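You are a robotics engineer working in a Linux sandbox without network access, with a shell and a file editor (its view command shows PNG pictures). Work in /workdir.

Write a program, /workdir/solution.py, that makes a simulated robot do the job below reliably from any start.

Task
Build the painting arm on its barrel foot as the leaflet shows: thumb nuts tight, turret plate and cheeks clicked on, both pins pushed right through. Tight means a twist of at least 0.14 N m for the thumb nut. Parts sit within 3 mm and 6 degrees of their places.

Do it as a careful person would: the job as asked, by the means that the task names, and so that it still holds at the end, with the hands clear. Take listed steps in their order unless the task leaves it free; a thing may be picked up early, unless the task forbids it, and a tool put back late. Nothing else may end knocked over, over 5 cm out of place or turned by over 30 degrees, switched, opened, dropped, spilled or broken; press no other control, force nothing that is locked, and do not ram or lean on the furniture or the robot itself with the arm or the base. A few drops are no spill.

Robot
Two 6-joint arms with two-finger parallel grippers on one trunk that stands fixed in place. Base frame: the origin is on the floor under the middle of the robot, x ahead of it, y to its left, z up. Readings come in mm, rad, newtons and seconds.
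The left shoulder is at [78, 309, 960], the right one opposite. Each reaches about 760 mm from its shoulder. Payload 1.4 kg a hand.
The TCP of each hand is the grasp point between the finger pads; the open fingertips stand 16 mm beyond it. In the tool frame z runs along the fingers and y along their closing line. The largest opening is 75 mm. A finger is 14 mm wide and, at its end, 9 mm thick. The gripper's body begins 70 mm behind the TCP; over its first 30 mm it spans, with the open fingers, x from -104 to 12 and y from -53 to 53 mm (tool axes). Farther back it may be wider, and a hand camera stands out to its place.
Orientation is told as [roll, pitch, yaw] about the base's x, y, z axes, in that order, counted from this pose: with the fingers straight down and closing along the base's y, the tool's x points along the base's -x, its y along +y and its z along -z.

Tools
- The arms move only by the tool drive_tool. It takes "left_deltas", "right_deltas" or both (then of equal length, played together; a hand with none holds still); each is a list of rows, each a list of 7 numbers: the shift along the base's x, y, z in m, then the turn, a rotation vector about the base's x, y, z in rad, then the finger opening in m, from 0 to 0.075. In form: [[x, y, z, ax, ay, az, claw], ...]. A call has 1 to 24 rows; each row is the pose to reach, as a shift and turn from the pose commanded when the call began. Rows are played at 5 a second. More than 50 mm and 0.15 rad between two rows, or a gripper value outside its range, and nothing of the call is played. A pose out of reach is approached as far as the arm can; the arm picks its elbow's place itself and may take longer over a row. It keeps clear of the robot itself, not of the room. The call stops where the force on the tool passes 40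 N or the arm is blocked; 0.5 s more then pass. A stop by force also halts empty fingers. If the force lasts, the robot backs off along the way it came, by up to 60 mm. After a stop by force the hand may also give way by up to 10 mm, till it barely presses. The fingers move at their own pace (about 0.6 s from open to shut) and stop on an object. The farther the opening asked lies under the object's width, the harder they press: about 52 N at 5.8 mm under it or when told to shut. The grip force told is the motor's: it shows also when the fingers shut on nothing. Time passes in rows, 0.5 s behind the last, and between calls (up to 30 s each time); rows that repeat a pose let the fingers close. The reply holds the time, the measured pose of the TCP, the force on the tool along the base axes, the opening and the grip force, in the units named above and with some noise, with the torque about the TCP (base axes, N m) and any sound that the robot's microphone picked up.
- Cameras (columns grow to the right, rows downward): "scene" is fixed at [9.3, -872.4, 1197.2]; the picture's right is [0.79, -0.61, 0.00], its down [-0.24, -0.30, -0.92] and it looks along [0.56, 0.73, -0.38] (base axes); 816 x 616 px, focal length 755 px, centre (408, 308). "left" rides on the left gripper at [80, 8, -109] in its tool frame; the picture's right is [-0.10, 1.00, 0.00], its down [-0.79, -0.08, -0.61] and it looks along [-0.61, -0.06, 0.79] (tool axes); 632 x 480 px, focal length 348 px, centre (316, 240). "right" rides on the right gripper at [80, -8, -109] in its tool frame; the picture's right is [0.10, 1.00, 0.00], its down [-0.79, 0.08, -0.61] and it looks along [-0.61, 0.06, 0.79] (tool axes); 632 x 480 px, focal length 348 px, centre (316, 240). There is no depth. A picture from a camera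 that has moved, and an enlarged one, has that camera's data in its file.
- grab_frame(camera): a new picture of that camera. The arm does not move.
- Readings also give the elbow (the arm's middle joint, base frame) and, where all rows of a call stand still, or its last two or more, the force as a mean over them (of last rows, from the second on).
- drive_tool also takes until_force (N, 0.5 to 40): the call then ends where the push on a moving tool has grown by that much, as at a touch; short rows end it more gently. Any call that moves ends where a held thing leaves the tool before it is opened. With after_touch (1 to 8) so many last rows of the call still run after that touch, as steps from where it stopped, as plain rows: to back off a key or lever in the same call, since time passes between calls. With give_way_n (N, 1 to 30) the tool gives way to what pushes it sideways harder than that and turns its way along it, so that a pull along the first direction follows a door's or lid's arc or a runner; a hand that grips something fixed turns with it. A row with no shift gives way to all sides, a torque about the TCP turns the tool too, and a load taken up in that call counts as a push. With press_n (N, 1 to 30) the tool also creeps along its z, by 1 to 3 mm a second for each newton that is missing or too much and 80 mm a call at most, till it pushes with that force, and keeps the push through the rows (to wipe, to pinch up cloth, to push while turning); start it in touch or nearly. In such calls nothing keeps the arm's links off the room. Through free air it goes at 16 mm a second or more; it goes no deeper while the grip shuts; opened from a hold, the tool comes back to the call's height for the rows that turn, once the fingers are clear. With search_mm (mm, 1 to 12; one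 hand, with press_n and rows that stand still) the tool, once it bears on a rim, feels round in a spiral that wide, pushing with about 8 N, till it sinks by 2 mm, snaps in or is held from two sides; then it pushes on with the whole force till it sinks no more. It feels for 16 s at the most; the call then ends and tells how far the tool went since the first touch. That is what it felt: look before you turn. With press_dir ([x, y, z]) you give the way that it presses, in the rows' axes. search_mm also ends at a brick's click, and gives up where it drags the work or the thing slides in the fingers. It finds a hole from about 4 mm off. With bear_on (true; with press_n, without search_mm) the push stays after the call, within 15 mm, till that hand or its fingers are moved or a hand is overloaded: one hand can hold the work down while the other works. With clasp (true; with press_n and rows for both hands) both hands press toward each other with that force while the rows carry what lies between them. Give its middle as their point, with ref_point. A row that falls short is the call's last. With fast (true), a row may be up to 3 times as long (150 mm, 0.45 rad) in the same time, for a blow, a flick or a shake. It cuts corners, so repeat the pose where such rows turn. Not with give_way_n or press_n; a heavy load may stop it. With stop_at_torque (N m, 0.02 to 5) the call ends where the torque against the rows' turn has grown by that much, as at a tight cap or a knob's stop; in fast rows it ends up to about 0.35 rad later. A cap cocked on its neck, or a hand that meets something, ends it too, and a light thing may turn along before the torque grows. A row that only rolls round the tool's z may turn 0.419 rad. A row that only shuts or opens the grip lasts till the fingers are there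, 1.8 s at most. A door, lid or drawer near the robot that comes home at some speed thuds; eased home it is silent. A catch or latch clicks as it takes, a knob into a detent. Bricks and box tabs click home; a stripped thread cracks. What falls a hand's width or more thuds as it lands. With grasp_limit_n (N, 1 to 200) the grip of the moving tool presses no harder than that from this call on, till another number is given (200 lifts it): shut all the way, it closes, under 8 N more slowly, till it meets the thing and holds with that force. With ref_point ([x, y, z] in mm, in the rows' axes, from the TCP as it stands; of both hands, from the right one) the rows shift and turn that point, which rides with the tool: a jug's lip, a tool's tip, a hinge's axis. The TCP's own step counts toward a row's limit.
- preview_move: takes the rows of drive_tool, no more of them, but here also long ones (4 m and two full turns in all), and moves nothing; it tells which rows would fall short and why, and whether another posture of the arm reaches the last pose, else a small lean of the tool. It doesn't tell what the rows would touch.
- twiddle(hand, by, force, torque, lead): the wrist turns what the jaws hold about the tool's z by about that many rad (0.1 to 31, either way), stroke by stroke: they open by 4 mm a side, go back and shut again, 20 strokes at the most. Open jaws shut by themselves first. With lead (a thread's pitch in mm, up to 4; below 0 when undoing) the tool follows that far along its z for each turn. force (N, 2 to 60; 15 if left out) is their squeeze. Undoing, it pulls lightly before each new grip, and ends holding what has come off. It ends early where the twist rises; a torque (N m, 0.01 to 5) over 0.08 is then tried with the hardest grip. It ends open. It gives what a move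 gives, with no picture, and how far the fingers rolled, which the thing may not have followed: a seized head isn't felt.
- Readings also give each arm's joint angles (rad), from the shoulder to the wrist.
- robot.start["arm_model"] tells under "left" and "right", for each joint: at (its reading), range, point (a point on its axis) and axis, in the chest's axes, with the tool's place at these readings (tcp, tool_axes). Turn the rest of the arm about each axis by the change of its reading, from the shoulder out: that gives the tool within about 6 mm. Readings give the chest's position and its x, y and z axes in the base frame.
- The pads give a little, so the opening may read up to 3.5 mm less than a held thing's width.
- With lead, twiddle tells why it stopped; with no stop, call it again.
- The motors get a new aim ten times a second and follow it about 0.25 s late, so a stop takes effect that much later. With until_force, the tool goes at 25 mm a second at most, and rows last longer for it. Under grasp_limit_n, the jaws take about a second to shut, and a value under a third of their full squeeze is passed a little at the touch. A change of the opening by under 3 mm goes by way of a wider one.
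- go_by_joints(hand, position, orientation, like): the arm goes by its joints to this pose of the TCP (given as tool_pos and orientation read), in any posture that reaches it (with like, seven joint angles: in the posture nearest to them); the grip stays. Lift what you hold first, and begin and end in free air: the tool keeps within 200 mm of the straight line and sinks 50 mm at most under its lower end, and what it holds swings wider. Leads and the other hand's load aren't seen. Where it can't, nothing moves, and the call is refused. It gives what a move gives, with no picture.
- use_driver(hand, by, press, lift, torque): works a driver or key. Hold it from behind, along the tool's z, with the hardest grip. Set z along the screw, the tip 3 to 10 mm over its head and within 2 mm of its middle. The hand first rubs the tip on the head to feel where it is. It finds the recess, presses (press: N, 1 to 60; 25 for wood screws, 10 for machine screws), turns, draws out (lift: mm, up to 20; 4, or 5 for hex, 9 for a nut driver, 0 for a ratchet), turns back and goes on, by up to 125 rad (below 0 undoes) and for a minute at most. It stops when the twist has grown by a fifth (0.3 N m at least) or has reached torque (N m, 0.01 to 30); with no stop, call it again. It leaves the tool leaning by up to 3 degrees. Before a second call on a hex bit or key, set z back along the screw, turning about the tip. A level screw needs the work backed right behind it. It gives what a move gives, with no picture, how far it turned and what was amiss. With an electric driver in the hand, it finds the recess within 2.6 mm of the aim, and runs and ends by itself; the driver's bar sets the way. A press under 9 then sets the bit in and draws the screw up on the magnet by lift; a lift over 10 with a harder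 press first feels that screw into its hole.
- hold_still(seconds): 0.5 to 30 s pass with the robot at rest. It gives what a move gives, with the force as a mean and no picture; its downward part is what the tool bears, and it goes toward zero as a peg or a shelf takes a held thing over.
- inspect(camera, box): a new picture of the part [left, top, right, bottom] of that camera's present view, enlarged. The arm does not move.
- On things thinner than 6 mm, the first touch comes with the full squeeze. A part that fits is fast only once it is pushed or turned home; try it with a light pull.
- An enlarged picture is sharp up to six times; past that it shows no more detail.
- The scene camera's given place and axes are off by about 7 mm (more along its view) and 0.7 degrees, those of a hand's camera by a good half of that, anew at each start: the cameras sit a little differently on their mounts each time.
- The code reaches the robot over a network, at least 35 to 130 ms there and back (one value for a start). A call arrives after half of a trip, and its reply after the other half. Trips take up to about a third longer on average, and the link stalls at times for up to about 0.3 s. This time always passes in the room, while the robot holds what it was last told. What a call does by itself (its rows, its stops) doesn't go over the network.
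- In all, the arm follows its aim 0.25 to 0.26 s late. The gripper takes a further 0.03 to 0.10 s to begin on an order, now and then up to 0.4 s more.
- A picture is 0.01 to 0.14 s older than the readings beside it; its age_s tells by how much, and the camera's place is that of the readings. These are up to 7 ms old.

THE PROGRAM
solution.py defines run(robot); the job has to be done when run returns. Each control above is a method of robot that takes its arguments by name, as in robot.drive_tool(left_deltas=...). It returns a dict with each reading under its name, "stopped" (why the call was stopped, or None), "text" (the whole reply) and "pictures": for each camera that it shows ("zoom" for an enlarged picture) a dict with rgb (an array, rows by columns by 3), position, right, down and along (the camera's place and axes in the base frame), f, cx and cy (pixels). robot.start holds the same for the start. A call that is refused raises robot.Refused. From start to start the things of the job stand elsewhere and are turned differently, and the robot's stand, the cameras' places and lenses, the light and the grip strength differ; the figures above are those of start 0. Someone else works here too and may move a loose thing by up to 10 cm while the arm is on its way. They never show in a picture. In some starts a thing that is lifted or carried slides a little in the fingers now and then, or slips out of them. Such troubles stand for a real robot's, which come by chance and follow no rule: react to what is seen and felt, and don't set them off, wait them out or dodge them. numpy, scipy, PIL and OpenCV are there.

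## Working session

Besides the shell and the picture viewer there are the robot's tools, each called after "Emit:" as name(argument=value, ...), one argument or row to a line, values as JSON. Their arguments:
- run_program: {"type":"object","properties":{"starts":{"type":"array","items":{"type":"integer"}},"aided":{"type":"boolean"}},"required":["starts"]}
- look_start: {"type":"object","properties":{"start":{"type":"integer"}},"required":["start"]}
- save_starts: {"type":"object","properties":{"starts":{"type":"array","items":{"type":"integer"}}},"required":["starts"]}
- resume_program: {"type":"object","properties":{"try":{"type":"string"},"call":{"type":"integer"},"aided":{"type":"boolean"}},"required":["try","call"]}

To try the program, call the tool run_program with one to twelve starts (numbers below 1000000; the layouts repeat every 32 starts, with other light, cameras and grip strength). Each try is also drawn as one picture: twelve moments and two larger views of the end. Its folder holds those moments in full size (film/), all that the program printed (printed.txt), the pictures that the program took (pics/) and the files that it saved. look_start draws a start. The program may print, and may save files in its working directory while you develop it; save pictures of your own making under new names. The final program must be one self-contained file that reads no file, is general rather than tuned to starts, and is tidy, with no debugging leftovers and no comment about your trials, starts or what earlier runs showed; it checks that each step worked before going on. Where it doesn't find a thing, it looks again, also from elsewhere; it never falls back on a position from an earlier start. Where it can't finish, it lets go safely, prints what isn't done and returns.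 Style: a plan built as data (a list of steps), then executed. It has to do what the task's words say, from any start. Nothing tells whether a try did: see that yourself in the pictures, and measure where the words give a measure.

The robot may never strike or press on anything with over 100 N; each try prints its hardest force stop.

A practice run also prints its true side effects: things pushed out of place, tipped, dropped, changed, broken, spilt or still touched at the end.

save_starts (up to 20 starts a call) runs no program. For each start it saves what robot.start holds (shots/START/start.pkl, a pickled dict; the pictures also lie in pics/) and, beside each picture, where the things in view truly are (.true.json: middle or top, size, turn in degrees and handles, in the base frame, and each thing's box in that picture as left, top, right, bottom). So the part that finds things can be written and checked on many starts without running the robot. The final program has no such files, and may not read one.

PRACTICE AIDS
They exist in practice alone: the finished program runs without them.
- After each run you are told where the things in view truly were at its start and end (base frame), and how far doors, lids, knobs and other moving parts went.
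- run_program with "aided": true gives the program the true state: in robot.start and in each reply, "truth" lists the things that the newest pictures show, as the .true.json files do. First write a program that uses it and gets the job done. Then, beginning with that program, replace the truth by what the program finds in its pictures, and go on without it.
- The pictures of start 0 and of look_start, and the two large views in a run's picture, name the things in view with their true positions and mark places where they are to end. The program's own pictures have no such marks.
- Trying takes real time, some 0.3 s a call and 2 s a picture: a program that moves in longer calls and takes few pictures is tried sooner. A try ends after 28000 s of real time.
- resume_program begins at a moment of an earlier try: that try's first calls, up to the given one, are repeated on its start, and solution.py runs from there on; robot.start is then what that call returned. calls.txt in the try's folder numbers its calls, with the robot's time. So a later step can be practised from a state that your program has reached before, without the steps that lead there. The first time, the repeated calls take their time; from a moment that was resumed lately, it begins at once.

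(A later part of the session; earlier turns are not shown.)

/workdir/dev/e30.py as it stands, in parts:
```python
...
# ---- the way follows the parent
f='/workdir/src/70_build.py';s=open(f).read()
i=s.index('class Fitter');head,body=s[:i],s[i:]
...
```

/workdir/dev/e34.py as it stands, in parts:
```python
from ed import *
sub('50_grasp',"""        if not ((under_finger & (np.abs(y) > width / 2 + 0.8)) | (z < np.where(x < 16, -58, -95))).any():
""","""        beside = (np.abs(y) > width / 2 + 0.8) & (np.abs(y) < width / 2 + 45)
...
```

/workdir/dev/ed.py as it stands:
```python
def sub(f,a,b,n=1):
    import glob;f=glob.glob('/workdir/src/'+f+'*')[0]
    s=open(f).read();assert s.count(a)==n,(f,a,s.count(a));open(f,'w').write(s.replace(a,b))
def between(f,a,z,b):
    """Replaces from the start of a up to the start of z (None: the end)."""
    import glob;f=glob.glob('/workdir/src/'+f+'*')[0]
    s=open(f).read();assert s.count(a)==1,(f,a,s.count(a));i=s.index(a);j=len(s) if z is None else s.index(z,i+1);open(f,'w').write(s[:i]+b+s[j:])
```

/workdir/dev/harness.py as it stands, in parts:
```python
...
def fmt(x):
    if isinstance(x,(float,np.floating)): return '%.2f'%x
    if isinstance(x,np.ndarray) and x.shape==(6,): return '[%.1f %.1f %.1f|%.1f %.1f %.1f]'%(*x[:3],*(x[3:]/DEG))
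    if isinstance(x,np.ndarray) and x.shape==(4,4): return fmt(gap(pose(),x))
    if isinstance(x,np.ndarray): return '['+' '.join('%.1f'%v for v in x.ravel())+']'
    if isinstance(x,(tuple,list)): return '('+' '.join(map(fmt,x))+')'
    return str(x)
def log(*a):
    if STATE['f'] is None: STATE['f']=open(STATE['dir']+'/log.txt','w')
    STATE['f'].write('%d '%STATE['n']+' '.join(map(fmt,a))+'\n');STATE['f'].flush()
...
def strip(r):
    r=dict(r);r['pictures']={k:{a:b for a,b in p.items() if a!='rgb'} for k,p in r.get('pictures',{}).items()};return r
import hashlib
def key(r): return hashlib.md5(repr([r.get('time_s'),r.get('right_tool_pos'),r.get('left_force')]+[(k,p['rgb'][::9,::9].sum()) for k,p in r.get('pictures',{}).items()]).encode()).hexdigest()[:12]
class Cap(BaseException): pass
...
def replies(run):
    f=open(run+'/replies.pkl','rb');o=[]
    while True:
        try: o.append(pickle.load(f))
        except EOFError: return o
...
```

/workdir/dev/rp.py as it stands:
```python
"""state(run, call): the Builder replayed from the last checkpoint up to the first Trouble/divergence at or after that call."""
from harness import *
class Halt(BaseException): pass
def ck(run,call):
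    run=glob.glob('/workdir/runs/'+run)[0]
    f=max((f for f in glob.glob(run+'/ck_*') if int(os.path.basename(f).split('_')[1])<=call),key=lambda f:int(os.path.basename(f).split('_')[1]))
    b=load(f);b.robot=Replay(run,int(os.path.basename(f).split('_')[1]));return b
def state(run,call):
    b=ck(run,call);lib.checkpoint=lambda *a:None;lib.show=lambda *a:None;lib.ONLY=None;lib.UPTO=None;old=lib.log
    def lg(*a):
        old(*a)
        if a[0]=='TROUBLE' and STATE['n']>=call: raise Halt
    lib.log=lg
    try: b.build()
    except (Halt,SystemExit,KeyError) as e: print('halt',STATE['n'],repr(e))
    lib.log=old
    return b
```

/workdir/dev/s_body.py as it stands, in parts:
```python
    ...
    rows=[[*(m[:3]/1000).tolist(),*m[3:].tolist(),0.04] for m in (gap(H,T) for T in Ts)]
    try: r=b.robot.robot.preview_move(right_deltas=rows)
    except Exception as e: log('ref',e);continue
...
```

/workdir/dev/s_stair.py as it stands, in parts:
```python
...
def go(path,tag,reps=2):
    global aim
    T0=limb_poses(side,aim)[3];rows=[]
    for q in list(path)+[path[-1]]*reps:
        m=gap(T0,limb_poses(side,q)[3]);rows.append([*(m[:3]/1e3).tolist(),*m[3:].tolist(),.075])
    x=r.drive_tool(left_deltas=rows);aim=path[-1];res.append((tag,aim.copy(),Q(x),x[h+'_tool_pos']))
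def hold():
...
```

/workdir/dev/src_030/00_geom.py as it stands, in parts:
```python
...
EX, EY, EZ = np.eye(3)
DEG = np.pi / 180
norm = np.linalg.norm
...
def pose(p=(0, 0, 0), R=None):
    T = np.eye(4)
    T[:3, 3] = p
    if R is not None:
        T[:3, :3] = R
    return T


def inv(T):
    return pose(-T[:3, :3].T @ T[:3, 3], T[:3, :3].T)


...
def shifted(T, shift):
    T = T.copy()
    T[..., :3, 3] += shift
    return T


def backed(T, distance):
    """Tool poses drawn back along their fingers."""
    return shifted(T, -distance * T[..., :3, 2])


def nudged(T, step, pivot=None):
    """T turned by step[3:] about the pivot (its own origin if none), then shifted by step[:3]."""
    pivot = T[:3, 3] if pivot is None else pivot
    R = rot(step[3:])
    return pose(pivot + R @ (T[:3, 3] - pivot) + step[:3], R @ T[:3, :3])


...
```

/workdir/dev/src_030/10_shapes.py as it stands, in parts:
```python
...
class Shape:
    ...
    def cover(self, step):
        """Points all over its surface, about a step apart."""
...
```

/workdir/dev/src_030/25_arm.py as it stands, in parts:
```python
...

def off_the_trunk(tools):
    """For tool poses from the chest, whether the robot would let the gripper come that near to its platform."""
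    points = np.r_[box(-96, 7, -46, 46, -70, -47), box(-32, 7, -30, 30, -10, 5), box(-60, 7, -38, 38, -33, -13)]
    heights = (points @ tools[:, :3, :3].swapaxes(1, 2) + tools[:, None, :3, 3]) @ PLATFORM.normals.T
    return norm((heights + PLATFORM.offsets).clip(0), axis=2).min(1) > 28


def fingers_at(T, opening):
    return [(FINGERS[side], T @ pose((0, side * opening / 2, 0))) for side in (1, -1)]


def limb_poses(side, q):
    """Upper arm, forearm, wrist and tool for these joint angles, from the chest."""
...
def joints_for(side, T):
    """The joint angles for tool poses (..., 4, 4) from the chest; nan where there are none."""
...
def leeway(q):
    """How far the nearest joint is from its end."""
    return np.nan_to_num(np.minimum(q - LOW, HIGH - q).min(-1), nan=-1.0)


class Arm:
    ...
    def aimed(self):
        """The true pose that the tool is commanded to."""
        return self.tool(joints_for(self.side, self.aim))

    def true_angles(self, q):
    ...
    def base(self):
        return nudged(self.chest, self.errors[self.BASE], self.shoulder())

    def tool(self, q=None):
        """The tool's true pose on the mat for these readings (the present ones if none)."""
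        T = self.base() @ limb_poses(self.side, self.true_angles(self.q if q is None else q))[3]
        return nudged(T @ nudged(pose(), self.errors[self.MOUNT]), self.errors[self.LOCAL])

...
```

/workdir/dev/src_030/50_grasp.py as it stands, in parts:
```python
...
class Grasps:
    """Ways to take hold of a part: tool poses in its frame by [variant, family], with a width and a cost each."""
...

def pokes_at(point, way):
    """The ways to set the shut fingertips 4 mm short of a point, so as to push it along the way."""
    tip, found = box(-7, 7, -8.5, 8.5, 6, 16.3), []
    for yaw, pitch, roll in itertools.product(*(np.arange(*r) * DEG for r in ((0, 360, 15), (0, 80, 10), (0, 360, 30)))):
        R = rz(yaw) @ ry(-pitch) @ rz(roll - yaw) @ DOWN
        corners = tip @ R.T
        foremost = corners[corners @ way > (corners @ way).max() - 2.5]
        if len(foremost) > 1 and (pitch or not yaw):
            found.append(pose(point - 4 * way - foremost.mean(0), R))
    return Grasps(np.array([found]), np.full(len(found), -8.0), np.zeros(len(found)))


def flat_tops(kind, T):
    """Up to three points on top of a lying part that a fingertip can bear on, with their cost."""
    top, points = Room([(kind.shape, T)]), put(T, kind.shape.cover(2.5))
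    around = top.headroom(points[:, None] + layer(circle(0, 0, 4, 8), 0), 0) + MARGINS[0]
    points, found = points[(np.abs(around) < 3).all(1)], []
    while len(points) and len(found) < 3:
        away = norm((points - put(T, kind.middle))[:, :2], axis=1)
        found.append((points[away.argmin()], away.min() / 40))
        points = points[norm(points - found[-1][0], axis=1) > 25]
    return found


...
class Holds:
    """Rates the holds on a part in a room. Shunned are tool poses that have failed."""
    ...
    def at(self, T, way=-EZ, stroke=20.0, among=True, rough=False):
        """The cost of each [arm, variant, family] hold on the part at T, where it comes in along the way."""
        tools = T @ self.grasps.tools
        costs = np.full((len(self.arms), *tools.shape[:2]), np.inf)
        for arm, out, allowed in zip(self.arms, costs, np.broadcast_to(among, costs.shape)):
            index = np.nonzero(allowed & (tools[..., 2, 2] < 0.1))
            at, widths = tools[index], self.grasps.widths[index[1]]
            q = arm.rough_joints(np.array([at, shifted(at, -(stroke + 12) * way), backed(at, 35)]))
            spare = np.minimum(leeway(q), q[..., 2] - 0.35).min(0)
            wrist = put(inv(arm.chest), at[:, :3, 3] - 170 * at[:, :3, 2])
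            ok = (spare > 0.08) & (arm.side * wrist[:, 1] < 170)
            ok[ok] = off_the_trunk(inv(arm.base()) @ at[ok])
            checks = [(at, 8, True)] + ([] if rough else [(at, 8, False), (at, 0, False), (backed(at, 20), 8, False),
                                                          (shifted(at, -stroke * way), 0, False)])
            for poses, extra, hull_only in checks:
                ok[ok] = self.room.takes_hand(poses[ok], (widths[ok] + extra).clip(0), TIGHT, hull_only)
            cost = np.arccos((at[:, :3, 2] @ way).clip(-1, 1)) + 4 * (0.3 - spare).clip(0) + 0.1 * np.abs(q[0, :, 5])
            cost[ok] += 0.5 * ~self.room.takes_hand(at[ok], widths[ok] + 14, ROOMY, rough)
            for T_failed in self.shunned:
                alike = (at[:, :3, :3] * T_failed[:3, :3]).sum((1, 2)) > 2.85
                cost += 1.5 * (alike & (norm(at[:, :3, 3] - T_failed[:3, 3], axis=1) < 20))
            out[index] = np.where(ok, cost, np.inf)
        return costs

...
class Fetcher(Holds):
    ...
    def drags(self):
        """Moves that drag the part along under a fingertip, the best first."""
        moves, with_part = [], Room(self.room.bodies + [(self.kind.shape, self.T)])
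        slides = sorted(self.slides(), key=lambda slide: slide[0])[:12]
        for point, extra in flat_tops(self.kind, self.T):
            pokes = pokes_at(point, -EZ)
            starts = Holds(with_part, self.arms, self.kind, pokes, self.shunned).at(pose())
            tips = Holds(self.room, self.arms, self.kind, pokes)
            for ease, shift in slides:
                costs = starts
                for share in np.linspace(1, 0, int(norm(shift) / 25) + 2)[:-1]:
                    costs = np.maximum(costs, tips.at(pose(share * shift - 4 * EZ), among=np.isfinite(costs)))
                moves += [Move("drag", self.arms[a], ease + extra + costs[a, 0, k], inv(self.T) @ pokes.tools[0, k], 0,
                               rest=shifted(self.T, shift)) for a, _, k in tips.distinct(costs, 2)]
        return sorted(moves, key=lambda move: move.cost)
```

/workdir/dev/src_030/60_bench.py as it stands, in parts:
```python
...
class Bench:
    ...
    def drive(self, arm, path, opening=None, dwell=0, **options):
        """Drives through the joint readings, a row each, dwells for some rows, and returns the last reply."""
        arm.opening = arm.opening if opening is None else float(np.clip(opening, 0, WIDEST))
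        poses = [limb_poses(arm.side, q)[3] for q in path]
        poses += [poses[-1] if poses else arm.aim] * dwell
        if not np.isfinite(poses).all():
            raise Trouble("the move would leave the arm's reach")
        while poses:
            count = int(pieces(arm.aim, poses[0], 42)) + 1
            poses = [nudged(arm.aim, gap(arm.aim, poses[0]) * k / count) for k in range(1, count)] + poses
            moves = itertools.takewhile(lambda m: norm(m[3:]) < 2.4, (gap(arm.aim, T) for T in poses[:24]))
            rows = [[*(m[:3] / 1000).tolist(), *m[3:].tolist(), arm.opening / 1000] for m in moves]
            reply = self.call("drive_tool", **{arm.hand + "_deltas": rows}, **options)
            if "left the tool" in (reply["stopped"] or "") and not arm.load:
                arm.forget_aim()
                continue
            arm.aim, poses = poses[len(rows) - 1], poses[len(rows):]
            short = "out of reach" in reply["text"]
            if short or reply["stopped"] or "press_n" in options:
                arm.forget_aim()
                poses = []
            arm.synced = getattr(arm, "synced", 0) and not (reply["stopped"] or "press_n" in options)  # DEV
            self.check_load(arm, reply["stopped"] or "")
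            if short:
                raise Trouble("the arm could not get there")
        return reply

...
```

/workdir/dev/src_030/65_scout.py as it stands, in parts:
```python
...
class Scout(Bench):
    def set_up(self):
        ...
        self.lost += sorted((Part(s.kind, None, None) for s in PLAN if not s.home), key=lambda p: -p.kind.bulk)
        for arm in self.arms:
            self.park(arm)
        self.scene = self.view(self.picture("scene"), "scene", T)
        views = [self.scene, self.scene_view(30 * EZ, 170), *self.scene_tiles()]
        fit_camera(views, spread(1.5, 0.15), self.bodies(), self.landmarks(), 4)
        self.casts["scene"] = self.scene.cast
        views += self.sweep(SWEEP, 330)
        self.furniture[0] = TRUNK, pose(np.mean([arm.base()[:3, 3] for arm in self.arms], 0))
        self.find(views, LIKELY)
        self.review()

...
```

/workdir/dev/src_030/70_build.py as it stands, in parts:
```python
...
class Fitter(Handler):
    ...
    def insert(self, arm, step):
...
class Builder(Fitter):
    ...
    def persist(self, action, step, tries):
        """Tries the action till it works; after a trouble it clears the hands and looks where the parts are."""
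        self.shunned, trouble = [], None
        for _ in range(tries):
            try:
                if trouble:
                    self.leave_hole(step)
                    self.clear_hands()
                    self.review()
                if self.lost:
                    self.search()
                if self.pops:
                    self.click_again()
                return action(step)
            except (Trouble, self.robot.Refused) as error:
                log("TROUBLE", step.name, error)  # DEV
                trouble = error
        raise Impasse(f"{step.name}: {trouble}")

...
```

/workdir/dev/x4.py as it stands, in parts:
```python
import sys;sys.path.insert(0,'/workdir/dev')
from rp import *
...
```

```bash
cd /workdir && cat > dev/x5.py <<'EOF'
import sys;sys.path.insert(0,'/workdir/dev')
from rp import *
R=replies('runs/030_start17')
for n,nm,k,r in R:
    if nm=='drive_tool' and (1001<=n<=1031 or 1245<=n<=1290) and ('reach' in r['text'] or r['stopped']): print(n,r['right_tool_pos'],np.round(np.array(r['right_orientation'])/DEG),[l for l in r['text'].split('\n') if 'reach' in l or 'robot' in l][0][:330])
for s,mx in ((16,460),(17,460),(18,510),(20,460),(26,460),(27,410)):
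    b=ck(f'030_start{s}',900);print(s,mx,fmt(b.furniture[0][1][:3,3]),fmt(b.arms[0].chest[:3,3]),[fmt(a.base()[:3,3]) for a in b.arms],fmt(b.arms[0].errors[:6]/DEG),fmt(b.arms[0].errors[18:24]))
for s in (16,17,20,26,27): print(s,[l[:140].strip() for l in open(f'runs/030_start{s}/log.txt').read().split('CHECKPOINT shoulder pin')[1].split('\n') if ' plan ' in l][:2])
EOF
python dev/x5.py; awk '$1>=245 && $1<=285' runs/030_start18/log.txt | grep -v 'refit\|look\|flips' | cut -c1-200
```

```text
1008 [293.0, -183.4, 782.3] [  4. -18.  -2.] stopped in row 3 (right hand): the force on the tool passed its limit at 52 N (the readings are from after the stop) (hand on the robot's body); the commanded pose is now the measured one
1009 [293.1, -183.5, 782.2] [  4. -18.  -2.] right hand out of reach, approached as far as the arm can: row 2 (row 2: the arm would meet the robot's body; short by 7.0 mm and 0.035 rad)
1020 [302.0, -194.4, 794.3] [  0. -25.  -3.] right hand out of reach, approached as far as the arm can: row 4 (row 4: the arm would meet the robot's body; short by 12.0 mm and 0.0 rad)
1031 [298.2, -195.0, 795.8] [  1. -24.  -3.] right hand out of reach, approached as far as the arm can: row 4 (row 4: the arm would meet the robot's body; short by 7.0 mm and 0.0 rad)
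1254 [297.3, -248.6, 794.6] [  1. -24.  -3.] right hand out of reach, approached as far as the arm can: row 4 (row 4: the arm would meet the robot's body; short by 6.0 mm and 0.0 rad)
1263 [298.3, -249.9, 794.0] [  1. -24.  -3.] right hand out of reach, approached as far as the arm can: row 4 (row 4: the arm would meet the robot's body; short by 6.0 mm and 0.0 rad)
1274 [297.8, -249.8, 794.9] [  2. -24.  -3.] right hand out of reach, approached as far as the arm can: row 4 (row 4: the arm would meet the robot's body; short by 6.0 mm and 0.0 rad)
1285 [299.1, -250.9, 794.6] [  1. -24.  -3.] right hand out of reach, approached as far as the arm can: row 4 (row 4: the arm would meet the robot's body; short by 5.0 mm and 0.0 rad)
16 460 [-455.6 58.3 206.2] [-459.0 64.9 208.0] ['[-463.3 57.3 206.8]', '[-447.1 58.6 206.0]'] [-0.2 0.2 0.3|-98.0 -51.2 -175.4] [0.3 -0.2 0.9|0.0 -0.3 -0.1]
17 460 [-479.0 59.0 206.9] [-467.6 56.8 208.1] ['[-483.3 60.0 209.7]', '[-476.7 57.3 208.8]'] [-0.0 0.2 -0.6|-302.7 35.6 -182.7] [-0.1 0.4 0.3|-0.1 -0.5 -0.1]
18 510 [-498.4 7.0 205.7] [-502.8 -6.1 207.9] ['[-492.2 6.1 198.7]', '[-508.8 5.3 205.9]'] [-0.2 1.4 -2.0|362.3 -18.9 -187.7] [0.5 1.0 1.0|0.1 -0.3 -0.1]
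20 460 [-460.7 3.6 206.1] [-451.2 4.6 208.0] ['[-446.7 1.7 203.8]', '[-476.3 4.5 209.8]'] [-0.0 0.5 -0.3|179.5 -49.9 109.3] [-0.3 -0.1 -0.5|0.1 -0.4 0.1]
26 460 [-458.8 53.5 207.2] [-464.5 45.3 208.0] ['[-457.2 53.2 204.5]', '[-459.5 52.0 209.0]'] [0.1 0.6 0.0|41.8 34.2 165.8] [0.1 0.4 -1.1|-0.3 -0.2 0.1]
27 410 [-406.0 107.4 205.9] [-410.5 113.9 208.0] ['[-393.6 105.9 202.6]', '[-418.9 107.8 207.3]'] [0.3 0.2 -0.0|237.6 50.6 -39.7] [0.1 -0.0 -0.3|0.1 -0.5 0.0]
16 ['1171 plan put down right 7.63 14 14 [-133.6 73.0 6.9|76.1 54.2 46.7] [-137.0 -130.0 28.5|0.0 180.0 0.0]', '1204 plan fit right 3.10 14 14 None [-141.8 56.8 17.6|-75.8 117.0 31.3]']
17 ['1000 plan fit right 3.80 14 14 None [-140.5 -130.0 21.1|-0.0 150.0 -0.0]', '1012 plan fit right 4.90 14 14 None [-140.5 -129.9 20.9|0.4 149.6 0.8]']
20 ['1109 plan put down right 7.62 14 14 [-33.4 -224.5 6.9|89.6 8.6 0.0] [-137.0 -130.0 28.5|0.0 180.0 0.0]', '1138 plan fit right 3.59 14 14 None [-49.8 -225.6 18.8|-6.8 145.1 2.2]']
26 ['985 plan put down right 7.60 14 14 [-28.9 -148.0 6.9|89.6 8.6 0.0] [-137.0 -130.0 28.5|0.0 180.0 0.0]', '1011 plan fit right 3.57 14 14 None [-46.0 -148.7 18.9|-7.1 145.2 2.6]']
27 ['1077 plan put down right 7.57 14 14 [-127.6 155.5 6.9|76.1 54.2 46.7] [-137.0 -130.0 28.5|0.0 180.0 0.0]', '1110 plan fit right 3.55 14 14 None [-135.3 139.9 18.7|-80.5 125.2 25.1]']
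246 ran up [0.6 2.6 -31.9|0.2 0.1 0.1]
248 ran up [0.4 -0.2 -31.8|0.2 0.1 -0.1]
253 MISS [3.2 2.2 -30.3|0.6 -0.1 -0.2] [0.4 0.4 -1.3]
255 ran up [-2.1 0.5 -33.8|0.1 0.4 -0.0]
257 ran up [-0.1 0.4 -32.7|0.3 0.2 -0.1]
262 MISS [2.6 1.3 -30.7|0.1 0.1 -0.1] [4.3 2.8 -0.1]
263   > drive_tool {} STOP stopped in row 5 (right hand): the force on the tool passed its limit at 40 N (the readings are from after the stop); the commanded pose is now the measured one 
264   > drive_tool {} STOP stopped in row 2 (right hand): the force on the tool passed its limit at 40 N (the readings are from after the stop); the commanded pose is now the measured one 
264 ran up [4.1 1.3 -35.6|0.4 -0.8 -0.1]
265   > drive_tool {} STOP stopped in row 3 (right hand): the force on the tool passed its limit at 40 N (the readings are from after the stop); the commanded pose is now the measured one 
266 ran up [0.3 0.1 -31.8|0.2 -0.0 -0.1]
271 MISS [4.0 2.7 -30.1|-0.2 -0.0 -0.7] [3.6 1.9 -0.7]
272   > drive_tool {} STOP stopped in row 8 (right hand): the force on the tool passed its limit at 40 N (the readings are from after the stop); the commanded pose is now the measured one 
272 pushed [-0.4 0.2 -15.4|-0.0 -0.1 -0.4] [-13.5 -8.6 -3.2]
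277 MISS [0.7 0.1 -14.4|-0.1 -0.2 -0.4] [5.0 3.5 -0.7]
278 wiggled [1.0 0.2 -4.0|0.0 0.3 0.1] [-4.9 -3.6 -0.8]
279 creep 16.33 4.09 [1.3 1.6 -10.9|0.4 -0.1 0.2] [3.7 2.2 -0.7]
280 creep 11.08 -0.19 [3.1 1.0 -9.3|0.4 -0.1 -0.0] [0.1 -0.2 -0.3]
281 creep 5.80 3.54 [2.4 1.9 -4.6|0.6 -0.3 0.1] [-3.9 -2.2 0.1]
282 creep 0.44 4.17 [2.1 1.7 -2.4|0.6 -0.3 0.1] [3.1 1.7 -0.1]
282 pushed [2.4 2.2 -0.4|0.6 -0.3 0.1] [3.1 1.7 -0.1]
```

```bash
cd /workdir && cat > dev/x5.py <<'EOF'
import sys;sys.path.insert(0,'/workdir/dev')
from rp import *
print([(n,r['right_joint angles'][3]) for n,nm,k,r in replies('runs/030_start18') if nm=='drive_tool' and 255<=n<=282])
E=[]
for s,mx,my in ((16,460,-55),(17,460,-55),(18,510,-5),(19,510,-105),(20,460,-5),(21,510,-105),(22,510,45),(23,510,-55),(24,560,-105),(25,560,-5),(26,460,-55),(27,410,-105)):
    b=ck(f'030_start{s}',57);tr=vec(-mx,-my,208);row=[]
    for q in (UPRIGHT,vec(0,.3,2.0,.7,1.57,0),vec(.3,.5,1.9,.4,1.57,0),vec(.3,.5,1.6,1.0,1.57,0)):
        row+=[(a.tool(q)[:3,3]-limb_poses(a.side,q)[3][:3,3]-tr)[0] for a in b.arms]
    row+=[b.arms[0].chest[0,3]-tr[0],b.furniture[0][1][0,3]-tr[0]];E.append(row);print(s,fmt(np.array(row)))
E=np.array(E);print('mean',fmt(E.mean(0)),'sd',fmt(E.std(0)))
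for k in range(0,8,2): m=E[:,k:k+2].mean(1);print(fmt(m.mean()),fmt(m.std()),'with scene',fmt(((m+E[:,8])/2).std()))
q=[]
for s in range(16,28):
    for n,nm,k,r in replies(f'runs/030_start{s}'):
        if nm=='drive_tool': q.append((s,min(r['right_joint angles'][3],r['left_joint angles'][3])))
q=np.array(q);print([(s,int((q[q[:,0]==s,1]<.45).sum()),int((q[q[:,0]==s,1]<.6).sum())) for s in range(16,28)])
EOF
python dev/x5.py
```

```text
[(255, 0.56), (256, 0.52), (257, 0.592), (263, 0.492), (264, 0.494), (265, 0.511), (266, 0.538), (272, 0.511), (278, 0.552), (279, 0.606), (280, 0.644), (281, 0.649), (282, 0.654)]
16 [-0.0 -0.3 0.2 -1.2 0.5 -2.6 0.8 -1.5 1.0 4.4]
17 [0.1 0.2 2.0 1.5 1.6 -0.7 1.7 -0.4 -7.6 -19.0]
18 [-0.7 0.5 -2.6 0.0 -1.5 -0.4 0.3 0.3 7.2 11.6]
19 [-0.2 -0.2 -0.8 0.3 -1.6 -0.8 -0.5 -0.5 -8.3 -0.4]
20 [-0.8 0.4 -1.0 1.6 -1.7 0.2 -0.8 0.5 8.8 -0.7]
21 [0.1 -0.5 -0.2 -1.0 -1.1 -1.0 -0.1 -0.1 -2.7 3.8]
22 [-0.0 -0.6 -0.1 -1.1 -0.8 -0.9 -0.1 0.2 7.4 -0.2]
23 [-0.2 -0.5 -0.4 -0.8 -1.2 -1.9 -0.4 -1.3 -11.7 5.7]
24 [-0.5 0.0 -1.0 -0.2 -1.4 -0.9 -0.1 -0.3 -1.9 6.8]
25 [-0.9 0.4 -1.3 1.2 -1.2 -0.2 -0.4 0.2 -2.2 -1.5]
26 [-0.5 0.2 -0.7 -0.1 -1.4 0.1 -0.7 0.8 -4.5 1.2]Traceback (most recent call last):
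  File "/workdir/dev/x5.py", line 6, in <module>
    b=ck(f'030_start{s}',57);tr=vec(-mx,-my,208);row=[]
  File "/workdir/dev/rp.py", line 6, in ck
    f=max((f for f in glob.glob(run+'/ck_*') if int(os.path.basename(f).split('_')[1])<=call),key=lambda f:int(os.path.basename(f).split('_')[1]))
ValueError: max() iterable argument is empty
```

```bash
cd /workdir && cat > dev/x6.py <<'EOF'
import sys;sys.path.insert(0,'/workdir/dev')
from rp import *
P=np.r_[box(-96, 7, -46, 46, -70, -47), box(-32, 7, -30, 30, -10, 5), box(-60, 7, -38, 38, -33, -13)]
def g(T,pts): return norm((put(T,pts)@PLATFORM.normals.T+PLATFORM.offsets).clip(0),axis=1).min()
L=LENS.cover(8);N=[]
for run in sorted(glob.glob('runs/0[23]*_start*')):
    if not os.path.exists(run+'/replies.pkl'): continue
    try: R=replies(run)
    except Exception: continue
    for n,nm,k,r in R:
        if nm!='drive_tool': continue
        h='left' if 'left_deltas' in k else 'right'
        if r[h+'_tool_pos'][0]>400: continue
        T=limb_poses(SIDES[h],np.delete(r[h+'_joint angles'],2))[3];a,c=g(T,P),g(T,L)
        if "robot's body" in r['text']: print(run[5:],n,h,'grip %.0f lens %.0f'%(a,c),r[h+'_tool_pos'],np.round(np.array(r[h+'_orientation'])/DEG),r['text'].split("robot's body")[1][:28].replace('\n',' '))
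        else: N.append((a,c))
N=np.array(N);print('free: grip',np.sort(N[:,0])[:40:2].round(),'lens',np.sort(N[:,1])[:60:3].round())
EOF
python dev/x6.py
```

```text
022_start2 907 right grip 110 lens 7 [303.0, -184.1, 808.3] [ -1. -30.   1.] ; short by 6.0 mm and 0.0 ra
022_start2 918 right grip 112 lens 8 [304.1, -186.4, 807.7] [ -1. -30.   1.] ; short by 4.0 mm and 0.0 ra
022_start2 927 right grip 107 lens 9 [299.7, -185.8, 809.8] [ -1. -30.   1.] ; short by 4.0 mm and 0.0 ra
022_start2 1161 right grip 107 lens 9 [298.5, -247.3, 808.4] [ -1. -29.   1.] ; short by 3.0 mm and 0.0 ra
022_start2 1170 right grip 107 lens 8 [298.9, -246.8, 808.5] [  0. -30.  -0.] ; short by 4.0 mm and 0.0 ra
022_start2 1181 right grip 107 lens 8 [299.1, -245.3, 808.0] [  1. -29.   0.] ; short by 14.0 mm and 0.0 r
022_start2 1192 right grip 107 lens 9 [298.5, -246.8, 808.9] [  1. -29.  -1.] ; short by 4.0 mm and 0.0 ra
030_start17 1008 right grip 112 lens 11 [293.0, -183.4, 782.3] [  4. -18.  -2.] ); the commanded pose is now
030_start17 1009 right grip 112 lens 11 [293.1, -183.5, 782.2] [  4. -18.  -2.] ; short by 7.0 mm and 0.035 
030_start17 1020 right grip 112 lens 10 [302.0, -194.4, 794.3] [  0. -25.  -3.] ; short by 12.0 mm and 0.0 r
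030_start17 1031 right grip 108 lens 10 [298.2, -195.0, 795.8] [  1. -24.  -3.] ; short by 7.0 mm and 0.0 ra
030_start17 1254 right grip 108 lens 10 [297.3, -248.6, 794.6] [  1. -24.  -3.] ; short by 6.0 mm and 0.0 ra
030_start17 1263 right grip 110 lens 10 [298.3, -249.9, 794.0] [  1. -24.  -3.] ; short by 6.0 mm and 0.0 ra
030_start17 1274 right grip 108 lens 10 [297.8, -249.8, 794.9] [  2. -24.  -3.] ; short by 6.0 mm and 0.0 ra
030_start17 1285 right grip 110 lens 10 [299.1, -250.9, 794.6] [  1. -24.  -3.] ; short by 5.0 mm and 0.0 ra
free: grip [21. 22. 37. 39. 40. 41. 47. 48. 50. 51. 51. 52. 52. 53. 53. 53. 54. 56. 56. 57.] lens [ 9. 16. 17. 19. 20. 21. 22. 22. 23. 24. 24. 25. 25. 26. 26. 27. 27. 27. 28. 28.]
```

```bash
cd /workdir && cat > dev/x5.py <<'EOF'
import sys;sys.path.insert(0,'/workdir/dev')
from rp import *
R={x[0]:x for x in replies('runs/030_start24')}
T=limb_poses(1,np.delete(R[91][3]['right_joint angles'],2))[3]
for row in R[92][2]['right_deltas']: print(fmt(joints_for(1,nudged(T,np.r_[np.array(row[:3])*1e3,row[3:6]]))*100))
for n in (84,91,92): r=R[n][3];print(n,r['right_tool_pos'],np.round(np.array(r['right_orientation'])/DEG,1),r['right_joint angles'],r['right_force'],r['right_wrist_torque'],r['time_s'])
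print(R[92][3]['text'][:900])
EOF
python dev/x5.py; ls runs/030_start24/film; cat dev/mont.py | head -20
```

```text
[3.5 134.0 66.1|2288.1 5650.2 -3311.2]
[3.9 136.9 61.5|2374.5 5668.2 -3282.5]
[4.4 140.2 56.2|2482.9 5686.0 -3254.0]
[4.9 144.0 49.6|2626.3 5703.7 -3225.8]
[5.3 149.0 40.7|2841.6 5721.3 -3197.9]
84 [681.9, -229.9, 837.7] [ -1.7 -51.5  48.3] [-0.005, 1.093, 0.0, 0.916, 0.419, 0.967, -0.604] [-4.8, 0.6, 1.5] [-0.01, 0.02, -0.01] 217.1
91 [704.2, -208.7, 783.5] [ -2.5 -51.9  49.7] [0.03, 1.314, 0.0, 0.702, 0.387, 0.983, -0.583] [-5.5, 0.0, 1.1] [-0.03, -0.06, 0.03] 222.4
92 [727.9, -195.0, 788.4] [ -3.8 -55.2  50.5] [0.045, 1.503, 0.0, 0.34, 0.487, 0.972, -0.538] [-0.1, 0.7, -1.0] [0.03, 0.0, -0.02] 224.6
time_s: 224.6
left_tool_pos: [349.9, 439.6, 1174.7]
left_orientation: [0.002, -0.796, 0.452]
left_force: [0.2, -0.3, 0.0]
left_wrist_torque: [0.01, -0.01, 0.01]
left_width: 75.1
left_finger_force: 0.1
left_joint angles: [-0.447, -0.15, 0.0, 1.307, 1.189, 1.576, 0.003]
left_elbow: [43.1, 294.5, 1217.4]
right_tool_pos: [727.9, -195.0, 788.4]
right_orientation: [-0.066, -0.964, 0.881]
right_force: [-0.1, 0.7, -1.0]
right_wrist_torque: [0.03, 0.0, -0.02]
right_width: 60.4
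right_finger_force: 0.1
right_joint angles: [0.045, 1.503, 0.0, 0.34, 0.487, 0.972, -0.538]
right_elbow: [341.3, -286.6, 979.7]
right joints allow a turn about the tool's z of: [0.0, -1.396]
chest position: [-0.0, 0.1, 959.8]
chest axes: [[1.0, 0.0, 0.0], [0.0, 1.0, 0.0], [0.0, 0.0, 1.0]]
stopped in row 5 (right hand): the force on the tool changed by as much as was asked; the commanded pose now lies on the row's line, as f
00_0s.png
01_7s.png
02_19s.png
03_33s.png
04_46s.png
05_63s.png
06_92s.png
07_134s.png
08_169s.png
09_192s.png
10_217s.png
11_225s.png
"""mont.py RUN name name ...: overlays (prefix match) two abreast -> view/a.png"""
import cv2,glob,numpy as np,sys
p=glob.glob('runs/'+sys.argv[1])[0]+'/ov/'
fs=[glob.glob(p+a.replace(':','_*_')+'*')[0] for a in sys.argv[2:]]
n=2 if len(fs)<5 else 3;w,h=(632,480) if n==2 else (500,380)
ims=[cv2.resize(cv2.imread(f),(w,h),interpolation=cv2.INTER_AREA) for f in fs];ims+=[ims[0]*0]*(-len(ims)%n)
cv2.imwrite('view/a.png',np.vstack([np.hstack(ims[k:k+n]) for k in range(0,len(ims),n)]))
```

View /workdir/runs/030_start24/film.png

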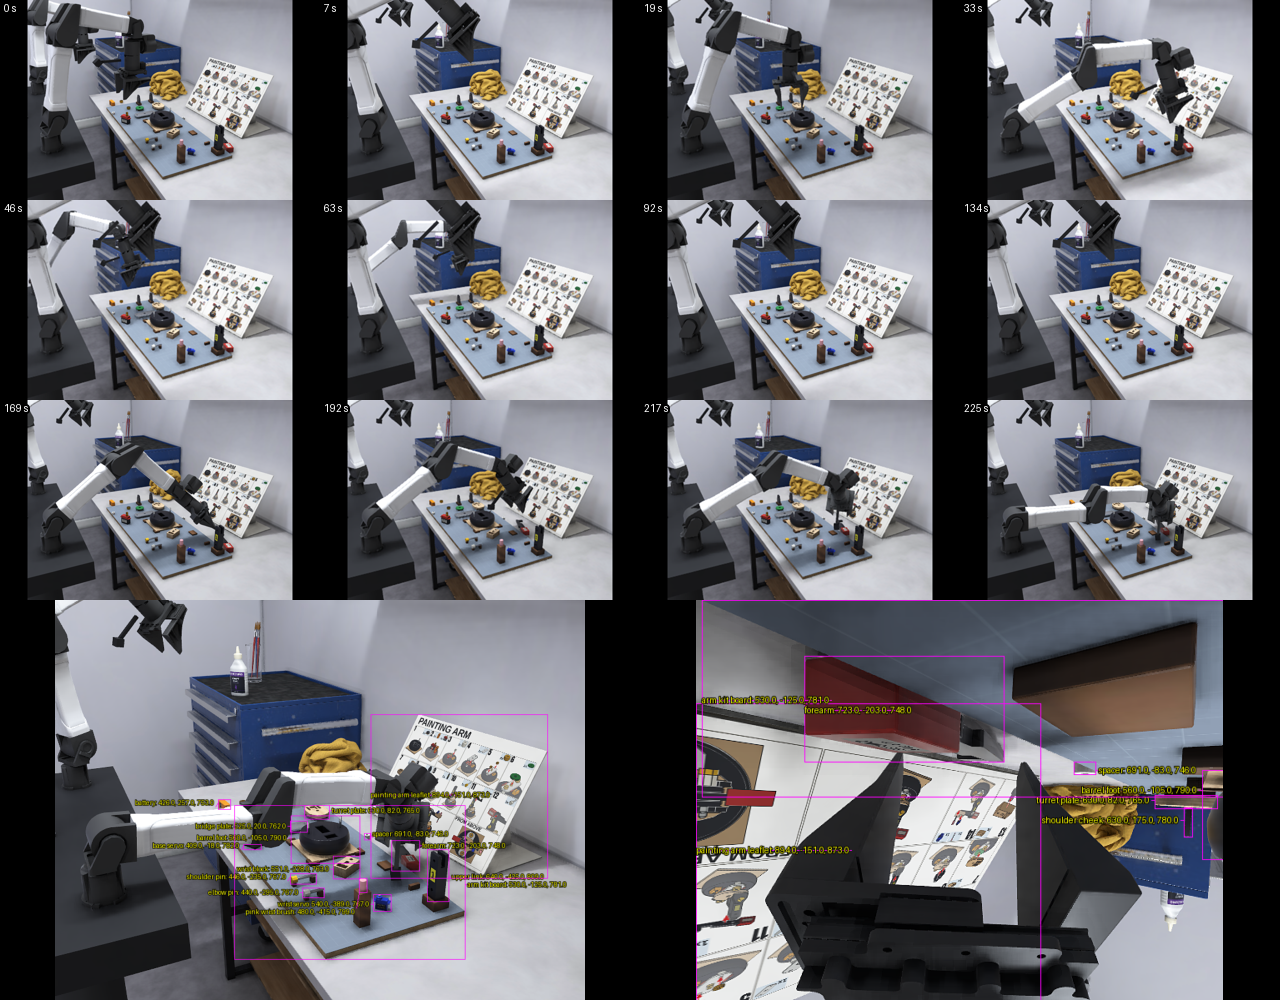

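```bash
cd /workdir && cat > dev/e35.py <<'EOF'
from ed import *
between('25_arm','def off_the_trunk(tools):','def fingers_at','''def off_the_trunk(tools):
    """For tool poses as they are read, from the chest, whether the robot lets the hand come that near to its platform."""
    gripper = np.r_[box(-96, 7, -46, 46, -70, -47), box(-32, 7, -30, 30, -10, 5), box(-60, 7, -38, 38, -33, -13)]
    heights = [(points @ tools[:, :3, :3].swapaxes(1, 2) + tools[:, None, :3, 3]) @ PLATFORM.normals.T + PLATFORM.offsets
               for points in (gripper, LENS.hull)]
    return np.all([norm(h.clip(0), axis=2).min(1) > least for h, least in zip(heights, (26, 15))], 0)


''')
sub('25_arm','''        return self.tool(joints_for(self.side, self.aim))
''','''        q = joints_for(self.side, self.aim)
        return self.tool(q if np.isfinite(q).all() else self.q)

    def as_read(self, tools):
        """Roughly the poses from the chest that the readings give for these true tool poses."""
        true, read = self.tool(UPRIGHT), limb_poses(self.side, UPRIGHT)[3]
        return shifted(tools @ pose(R=true[:3, :3].T @ read[:3, :3]), read[:3, 3] - true[:3, 3])
''')
sub('65_scout','''pose(np.mean([arm.base()[:3, 3] for arm in self.arms], 0))''','''pose(-np.mean([arm.as_read(pose())[:3, 3] for arm in self.arms], 0))''')
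sub('50_grasp','''            spare = np.minimum(leeway(q), q[..., 2] - 0.35).min(0)
''','''            spare, bend = leeway(q).min(0), q[..., 2].min(0)
''')
sub('50_grasp','''            ok = (spare > 0.08) & (arm.side * wrist[:, 1] < 170)
            ok[ok] = off_the_trunk(inv(arm.base()) @ at[ok])
''','''            ok = (spare > 0.08) & (bend > 0.48) & (arm.side * wrist[:, 1] < 170)
            for back in (0, 24):
                ok[ok] = off_the_trunk(arm.as_read(backed(at[ok], back)))
''')
sub('50_grasp','''            cost = np.arccos((at[:, :3, 2] @ way).clip(-1, 1)) + 4 * (0.3 - spare).clip(0) + 0.1 * np.abs(q[0, :, 5])
''','''            cost = np.arccos((at[:, :3, 2] @ way).clip(-1, 1)) + 0.1 * np.abs(q[0, :, 5])
            cost += 4 * (0.3 - spare).clip(0) + 30 * (0.78 - bend).clip(0) ** 2
''')
between('50_grasp','def pokes_at(point, way):','def flat_tops','''def pokes_at(point, way, fine=False):
    """The ways to set an edge of the shut fingertips 4 mm short of a point, so as to push it along the way.

    If fine, they come in small steps, and those that touch with a corner are among them.
    """
    steps = ((-90, 91, 7.5), (0, 64, 4), (-120, 121, 10)) if fine else ((0, 360, 15), (0, 80, 10), (0, 360, 30))
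    yaw, pitch, roll = np.array([a for a in itertools.product(*(np.arange(*r) for r in steps)) if a[1] or not a[0]]).T * DEG
    tools = np.tile(pose(), (len(yaw), 1, 1))
    tools[:, :3, :3] = Rotation.from_euler("ZYZ", np.c_[yaw, -pitch, roll - yaw * (not fine)]).as_matrix() @ DOWN
    corners = box(-7, 7, -8.5, 8.5, 6, 16.3) @ tools[:, :3, :3].swapaxes(1, 2)
    foremost = corners @ way > (corners @ way).max(1, keepdims=True) - 2.5
    count = foremost.sum(1)
    tools[:, :3, 3] = point - 4 * way - (corners * foremost[..., None]).sum(1) / count[:, None]
    kept = fine | (count > 1)
    return Grasps(tools[None, kept], np.full(kept.sum(), -8.0), 1.5 * (count[kept] == 1))


''')
sub('50_grasp','''            pokes = pokes_at(point, -EZ)
            starts = Holds(with_part, self.arms, self.kind, pokes, self.shunned).at(pose())
''','''            pokes = pokes_at(point, -EZ, fine=True)
            starts = Holds(with_part, self.arms, self.kind, pokes, self.shunned).at(pose()) + pokes.costs
''')
sub('70_build','''            except (Trouble, self.robot.Refused) as error:
''','''            except (Trouble, ValueError, self.robot.Refused) as error:
''')
EOF
python dev/e35.py; sed -n 20,116p src/00_geom.py | grep -n -A7 'def shifted\|def backed\|def pose'; python dev/t_fetch.py
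```

```text
33:def pose(p=(0, 0, 0), R=None):
34-    T = np.eye(4)
35-    T[:3, 3] = p
36-    if R is not None:
37-        T[:3, :3] = R
38-    return T
39-
40-
--
49:def shifted(T, shift):
50-    T = T.copy()
51-    T[..., :3, 3] += shift
52-    return T
53-
54-
55:def backed(T, distance):
56-    """Tool poses drawn back along their fingers."""
57-    return shifted(T, -distance * T[..., :3, 2])
58-
59-
60-def nudged(T, step, pivot=None):
61-    """T turned by step[3:] about the pivot (its own origin if none), then shifted by step[:3]."""
62-    pivot = T[:3, 3] if pivot is None else pivot
== 030_start24 SPACER [131.0 22.1 -12.0|0.4 0.0 -2.3] proper 0 tows 0 42455
 slides [(1.1, '[0.0 160.0]'), (1.4, '[-0.0 -160.0]'), (1.8, '[-0.0 -120.0]'), (1.9, '[-0.0 -160.0]'), (2.0, '[-0.0 -160.0]'), (2.6, '[61.2 -147.8]'), (2.6, '[-0.0 -80.0]'), (2.8, '[45.9 -110.9]')]
 top [131.0 22.0 -0.1] 0 24
 drag 2.9 right [124.5 17.6 20.5|43.2 137.1 62.2] [-0.0 -160.0 0.0] True elbow 0.81
 drag 3.4 right [124.5 17.6 20.5|43.2 137.1 62.2] [-0.0 -120.0 0.0] True elbow 0.81
 drag 3.4 right [124.5 17.6 20.5|43.2 137.1 62.2] [-0.0 -160.0 0.0] True elbow 0.81
 time 34
== 030_start25 SPACER [175.8 111.7 -11.7|0.0 -0.2 0.2] proper 0 tows 0 44280
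 slides [(-0.1, '[-30.6 73.9]'), (-0.1, '[-19.1 46.2]'), (-0.0, '[-35.4 35.4]'), (1.1, '[-46.2 19.1]'), (1.6, '[0.0 120.0]'), (1.9, '[0.0 80.0]'), (2.2, '[-46.2 -19.1]'), (2.5, '[-45.9 110.9]')]
 top [175.7 111.7 0.2] 2 6
 drag 1.6 left [169.3 111.7 21.4|-98.9 98.9 -44.0] [-35.4 35.4 0.0] True elbow 0.73
 drag 1.6 left [170.2 114.9 21.4|117.3 67.7 30.1] [-19.1 46.2 0.0] True elbow 0.74
 drag 1.6 left [170.2 114.9 21.4|117.3 67.7 30.1] [-35.4 35.4 0.0] True elbow 0.74
 time 26
== 030_start24 FOREARM [158.0 -272.7 -3.2|116.2 -16.5 114.6] proper 0 tows 0 5896
 slides [(7.4, '[0.0 160.0]'), (10.4, '[0.0 160.0]')]
 top [154.5 -276.4 0.9] 1 27
 top [140.3 -296.1 8.3] 4 42
 top [158.1 -251.5 -0.4] 3 24
 drag 8.9 right [147.9 -275.3 22.1|-68.4 124.6 -49.4] [0.0 160.0 0.0] True elbow 1.02
 drag 9.3 right [137.7 -295.4 30.5|-93.3 121.6 -39.5] [0.0 160.0 0.0] True elbow 0.90
 drag 9.4 right [134.9 -295.4 29.8|-70.1 127.8 -45.9] [0.0 160.0 0.0] True elbow 1.04
 time 10
== 030_start25 WRIST_SERVO [174.4 -265.8 -11.6|0.6 -1.2 -69.2] proper 0 tows 0 9916
 slides [(-0.9, '[-61.2 -147.8]'), (-0.7, '[0.0 20.0]'), (-0.6, '[-61.2 -147.8]'), (-0.5, '[-61.2 -147.8]'), (-0.5, '[-7.7 18.5]'), (-0.3, '[-19.1 46.2]'), (-0.3, '[7.7 18.5]'), (-0.2, '[-35.4 -35.4]')]
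 top [176.5 -268.6 17.3] 2 26
 drag 0.8 right [173.5 -267.5 39.4|-121.9 89.4 -35.5] [0.0 20.0 0.0] True elbow 0.74
 drag 0.9 right [167.8 -266.6 37.4|-64.8 118.1 -55.9] [0.0 20.0 0.0] True elbow 0.84
 drag 1.1 right [173.5 -267.5 39.4|-121.9 89.4 -35.5] [-7.7 18.5 0.0] True elbow 0.74
 time 10
== 029_start134 FOREARM [147.2 -164.3 0.2|119.6 18.3 -121.1] proper 0 tows 8 7632
 tow 3.8 right [99.6 -90.7 19.0|-16.9 137.7 9.8] 12 True elbow 0.85
 tow 8.2 right [100.9 -92.9 19.0|-45.6 132.5 20.6] 27 True elbow 0.67
 slides [(2.4, '[7.7 -18.5]'), (2.5, '[7.7 18.5]'), (2.5, '[-0.0 -20.0]'), (2.7, '[0.0 20.0]'), (2.8, '[-7.7 -18.5]'), (2.8, '[-7.7 18.5]'), (2.9, '[-0.0 -50.0]'), (3.3, '[-0.0 -160.0]')]
 top [150.5 -168.7 3.8] 14 27
 top [163.3 -190.0 8.7] 11 26
 top [148.9 -143.6 4.8] 15 26
 drag 3.7 right [147.8 -168.7 26.0|106.7 106.7 34.7] [7.7 -18.5 0.0] True elbow 0.77
 drag 3.7 right [143.0 -167.5 23.8|-11.5 131.6 -5.1] [7.7 -18.5 0.0] True elbow 0.79
 drag 3.9 right [146.3 -167.8 25.7|86.8 118.4 37.0] [7.7 18.5 0.0] True elbow 0.82
 time 10
```

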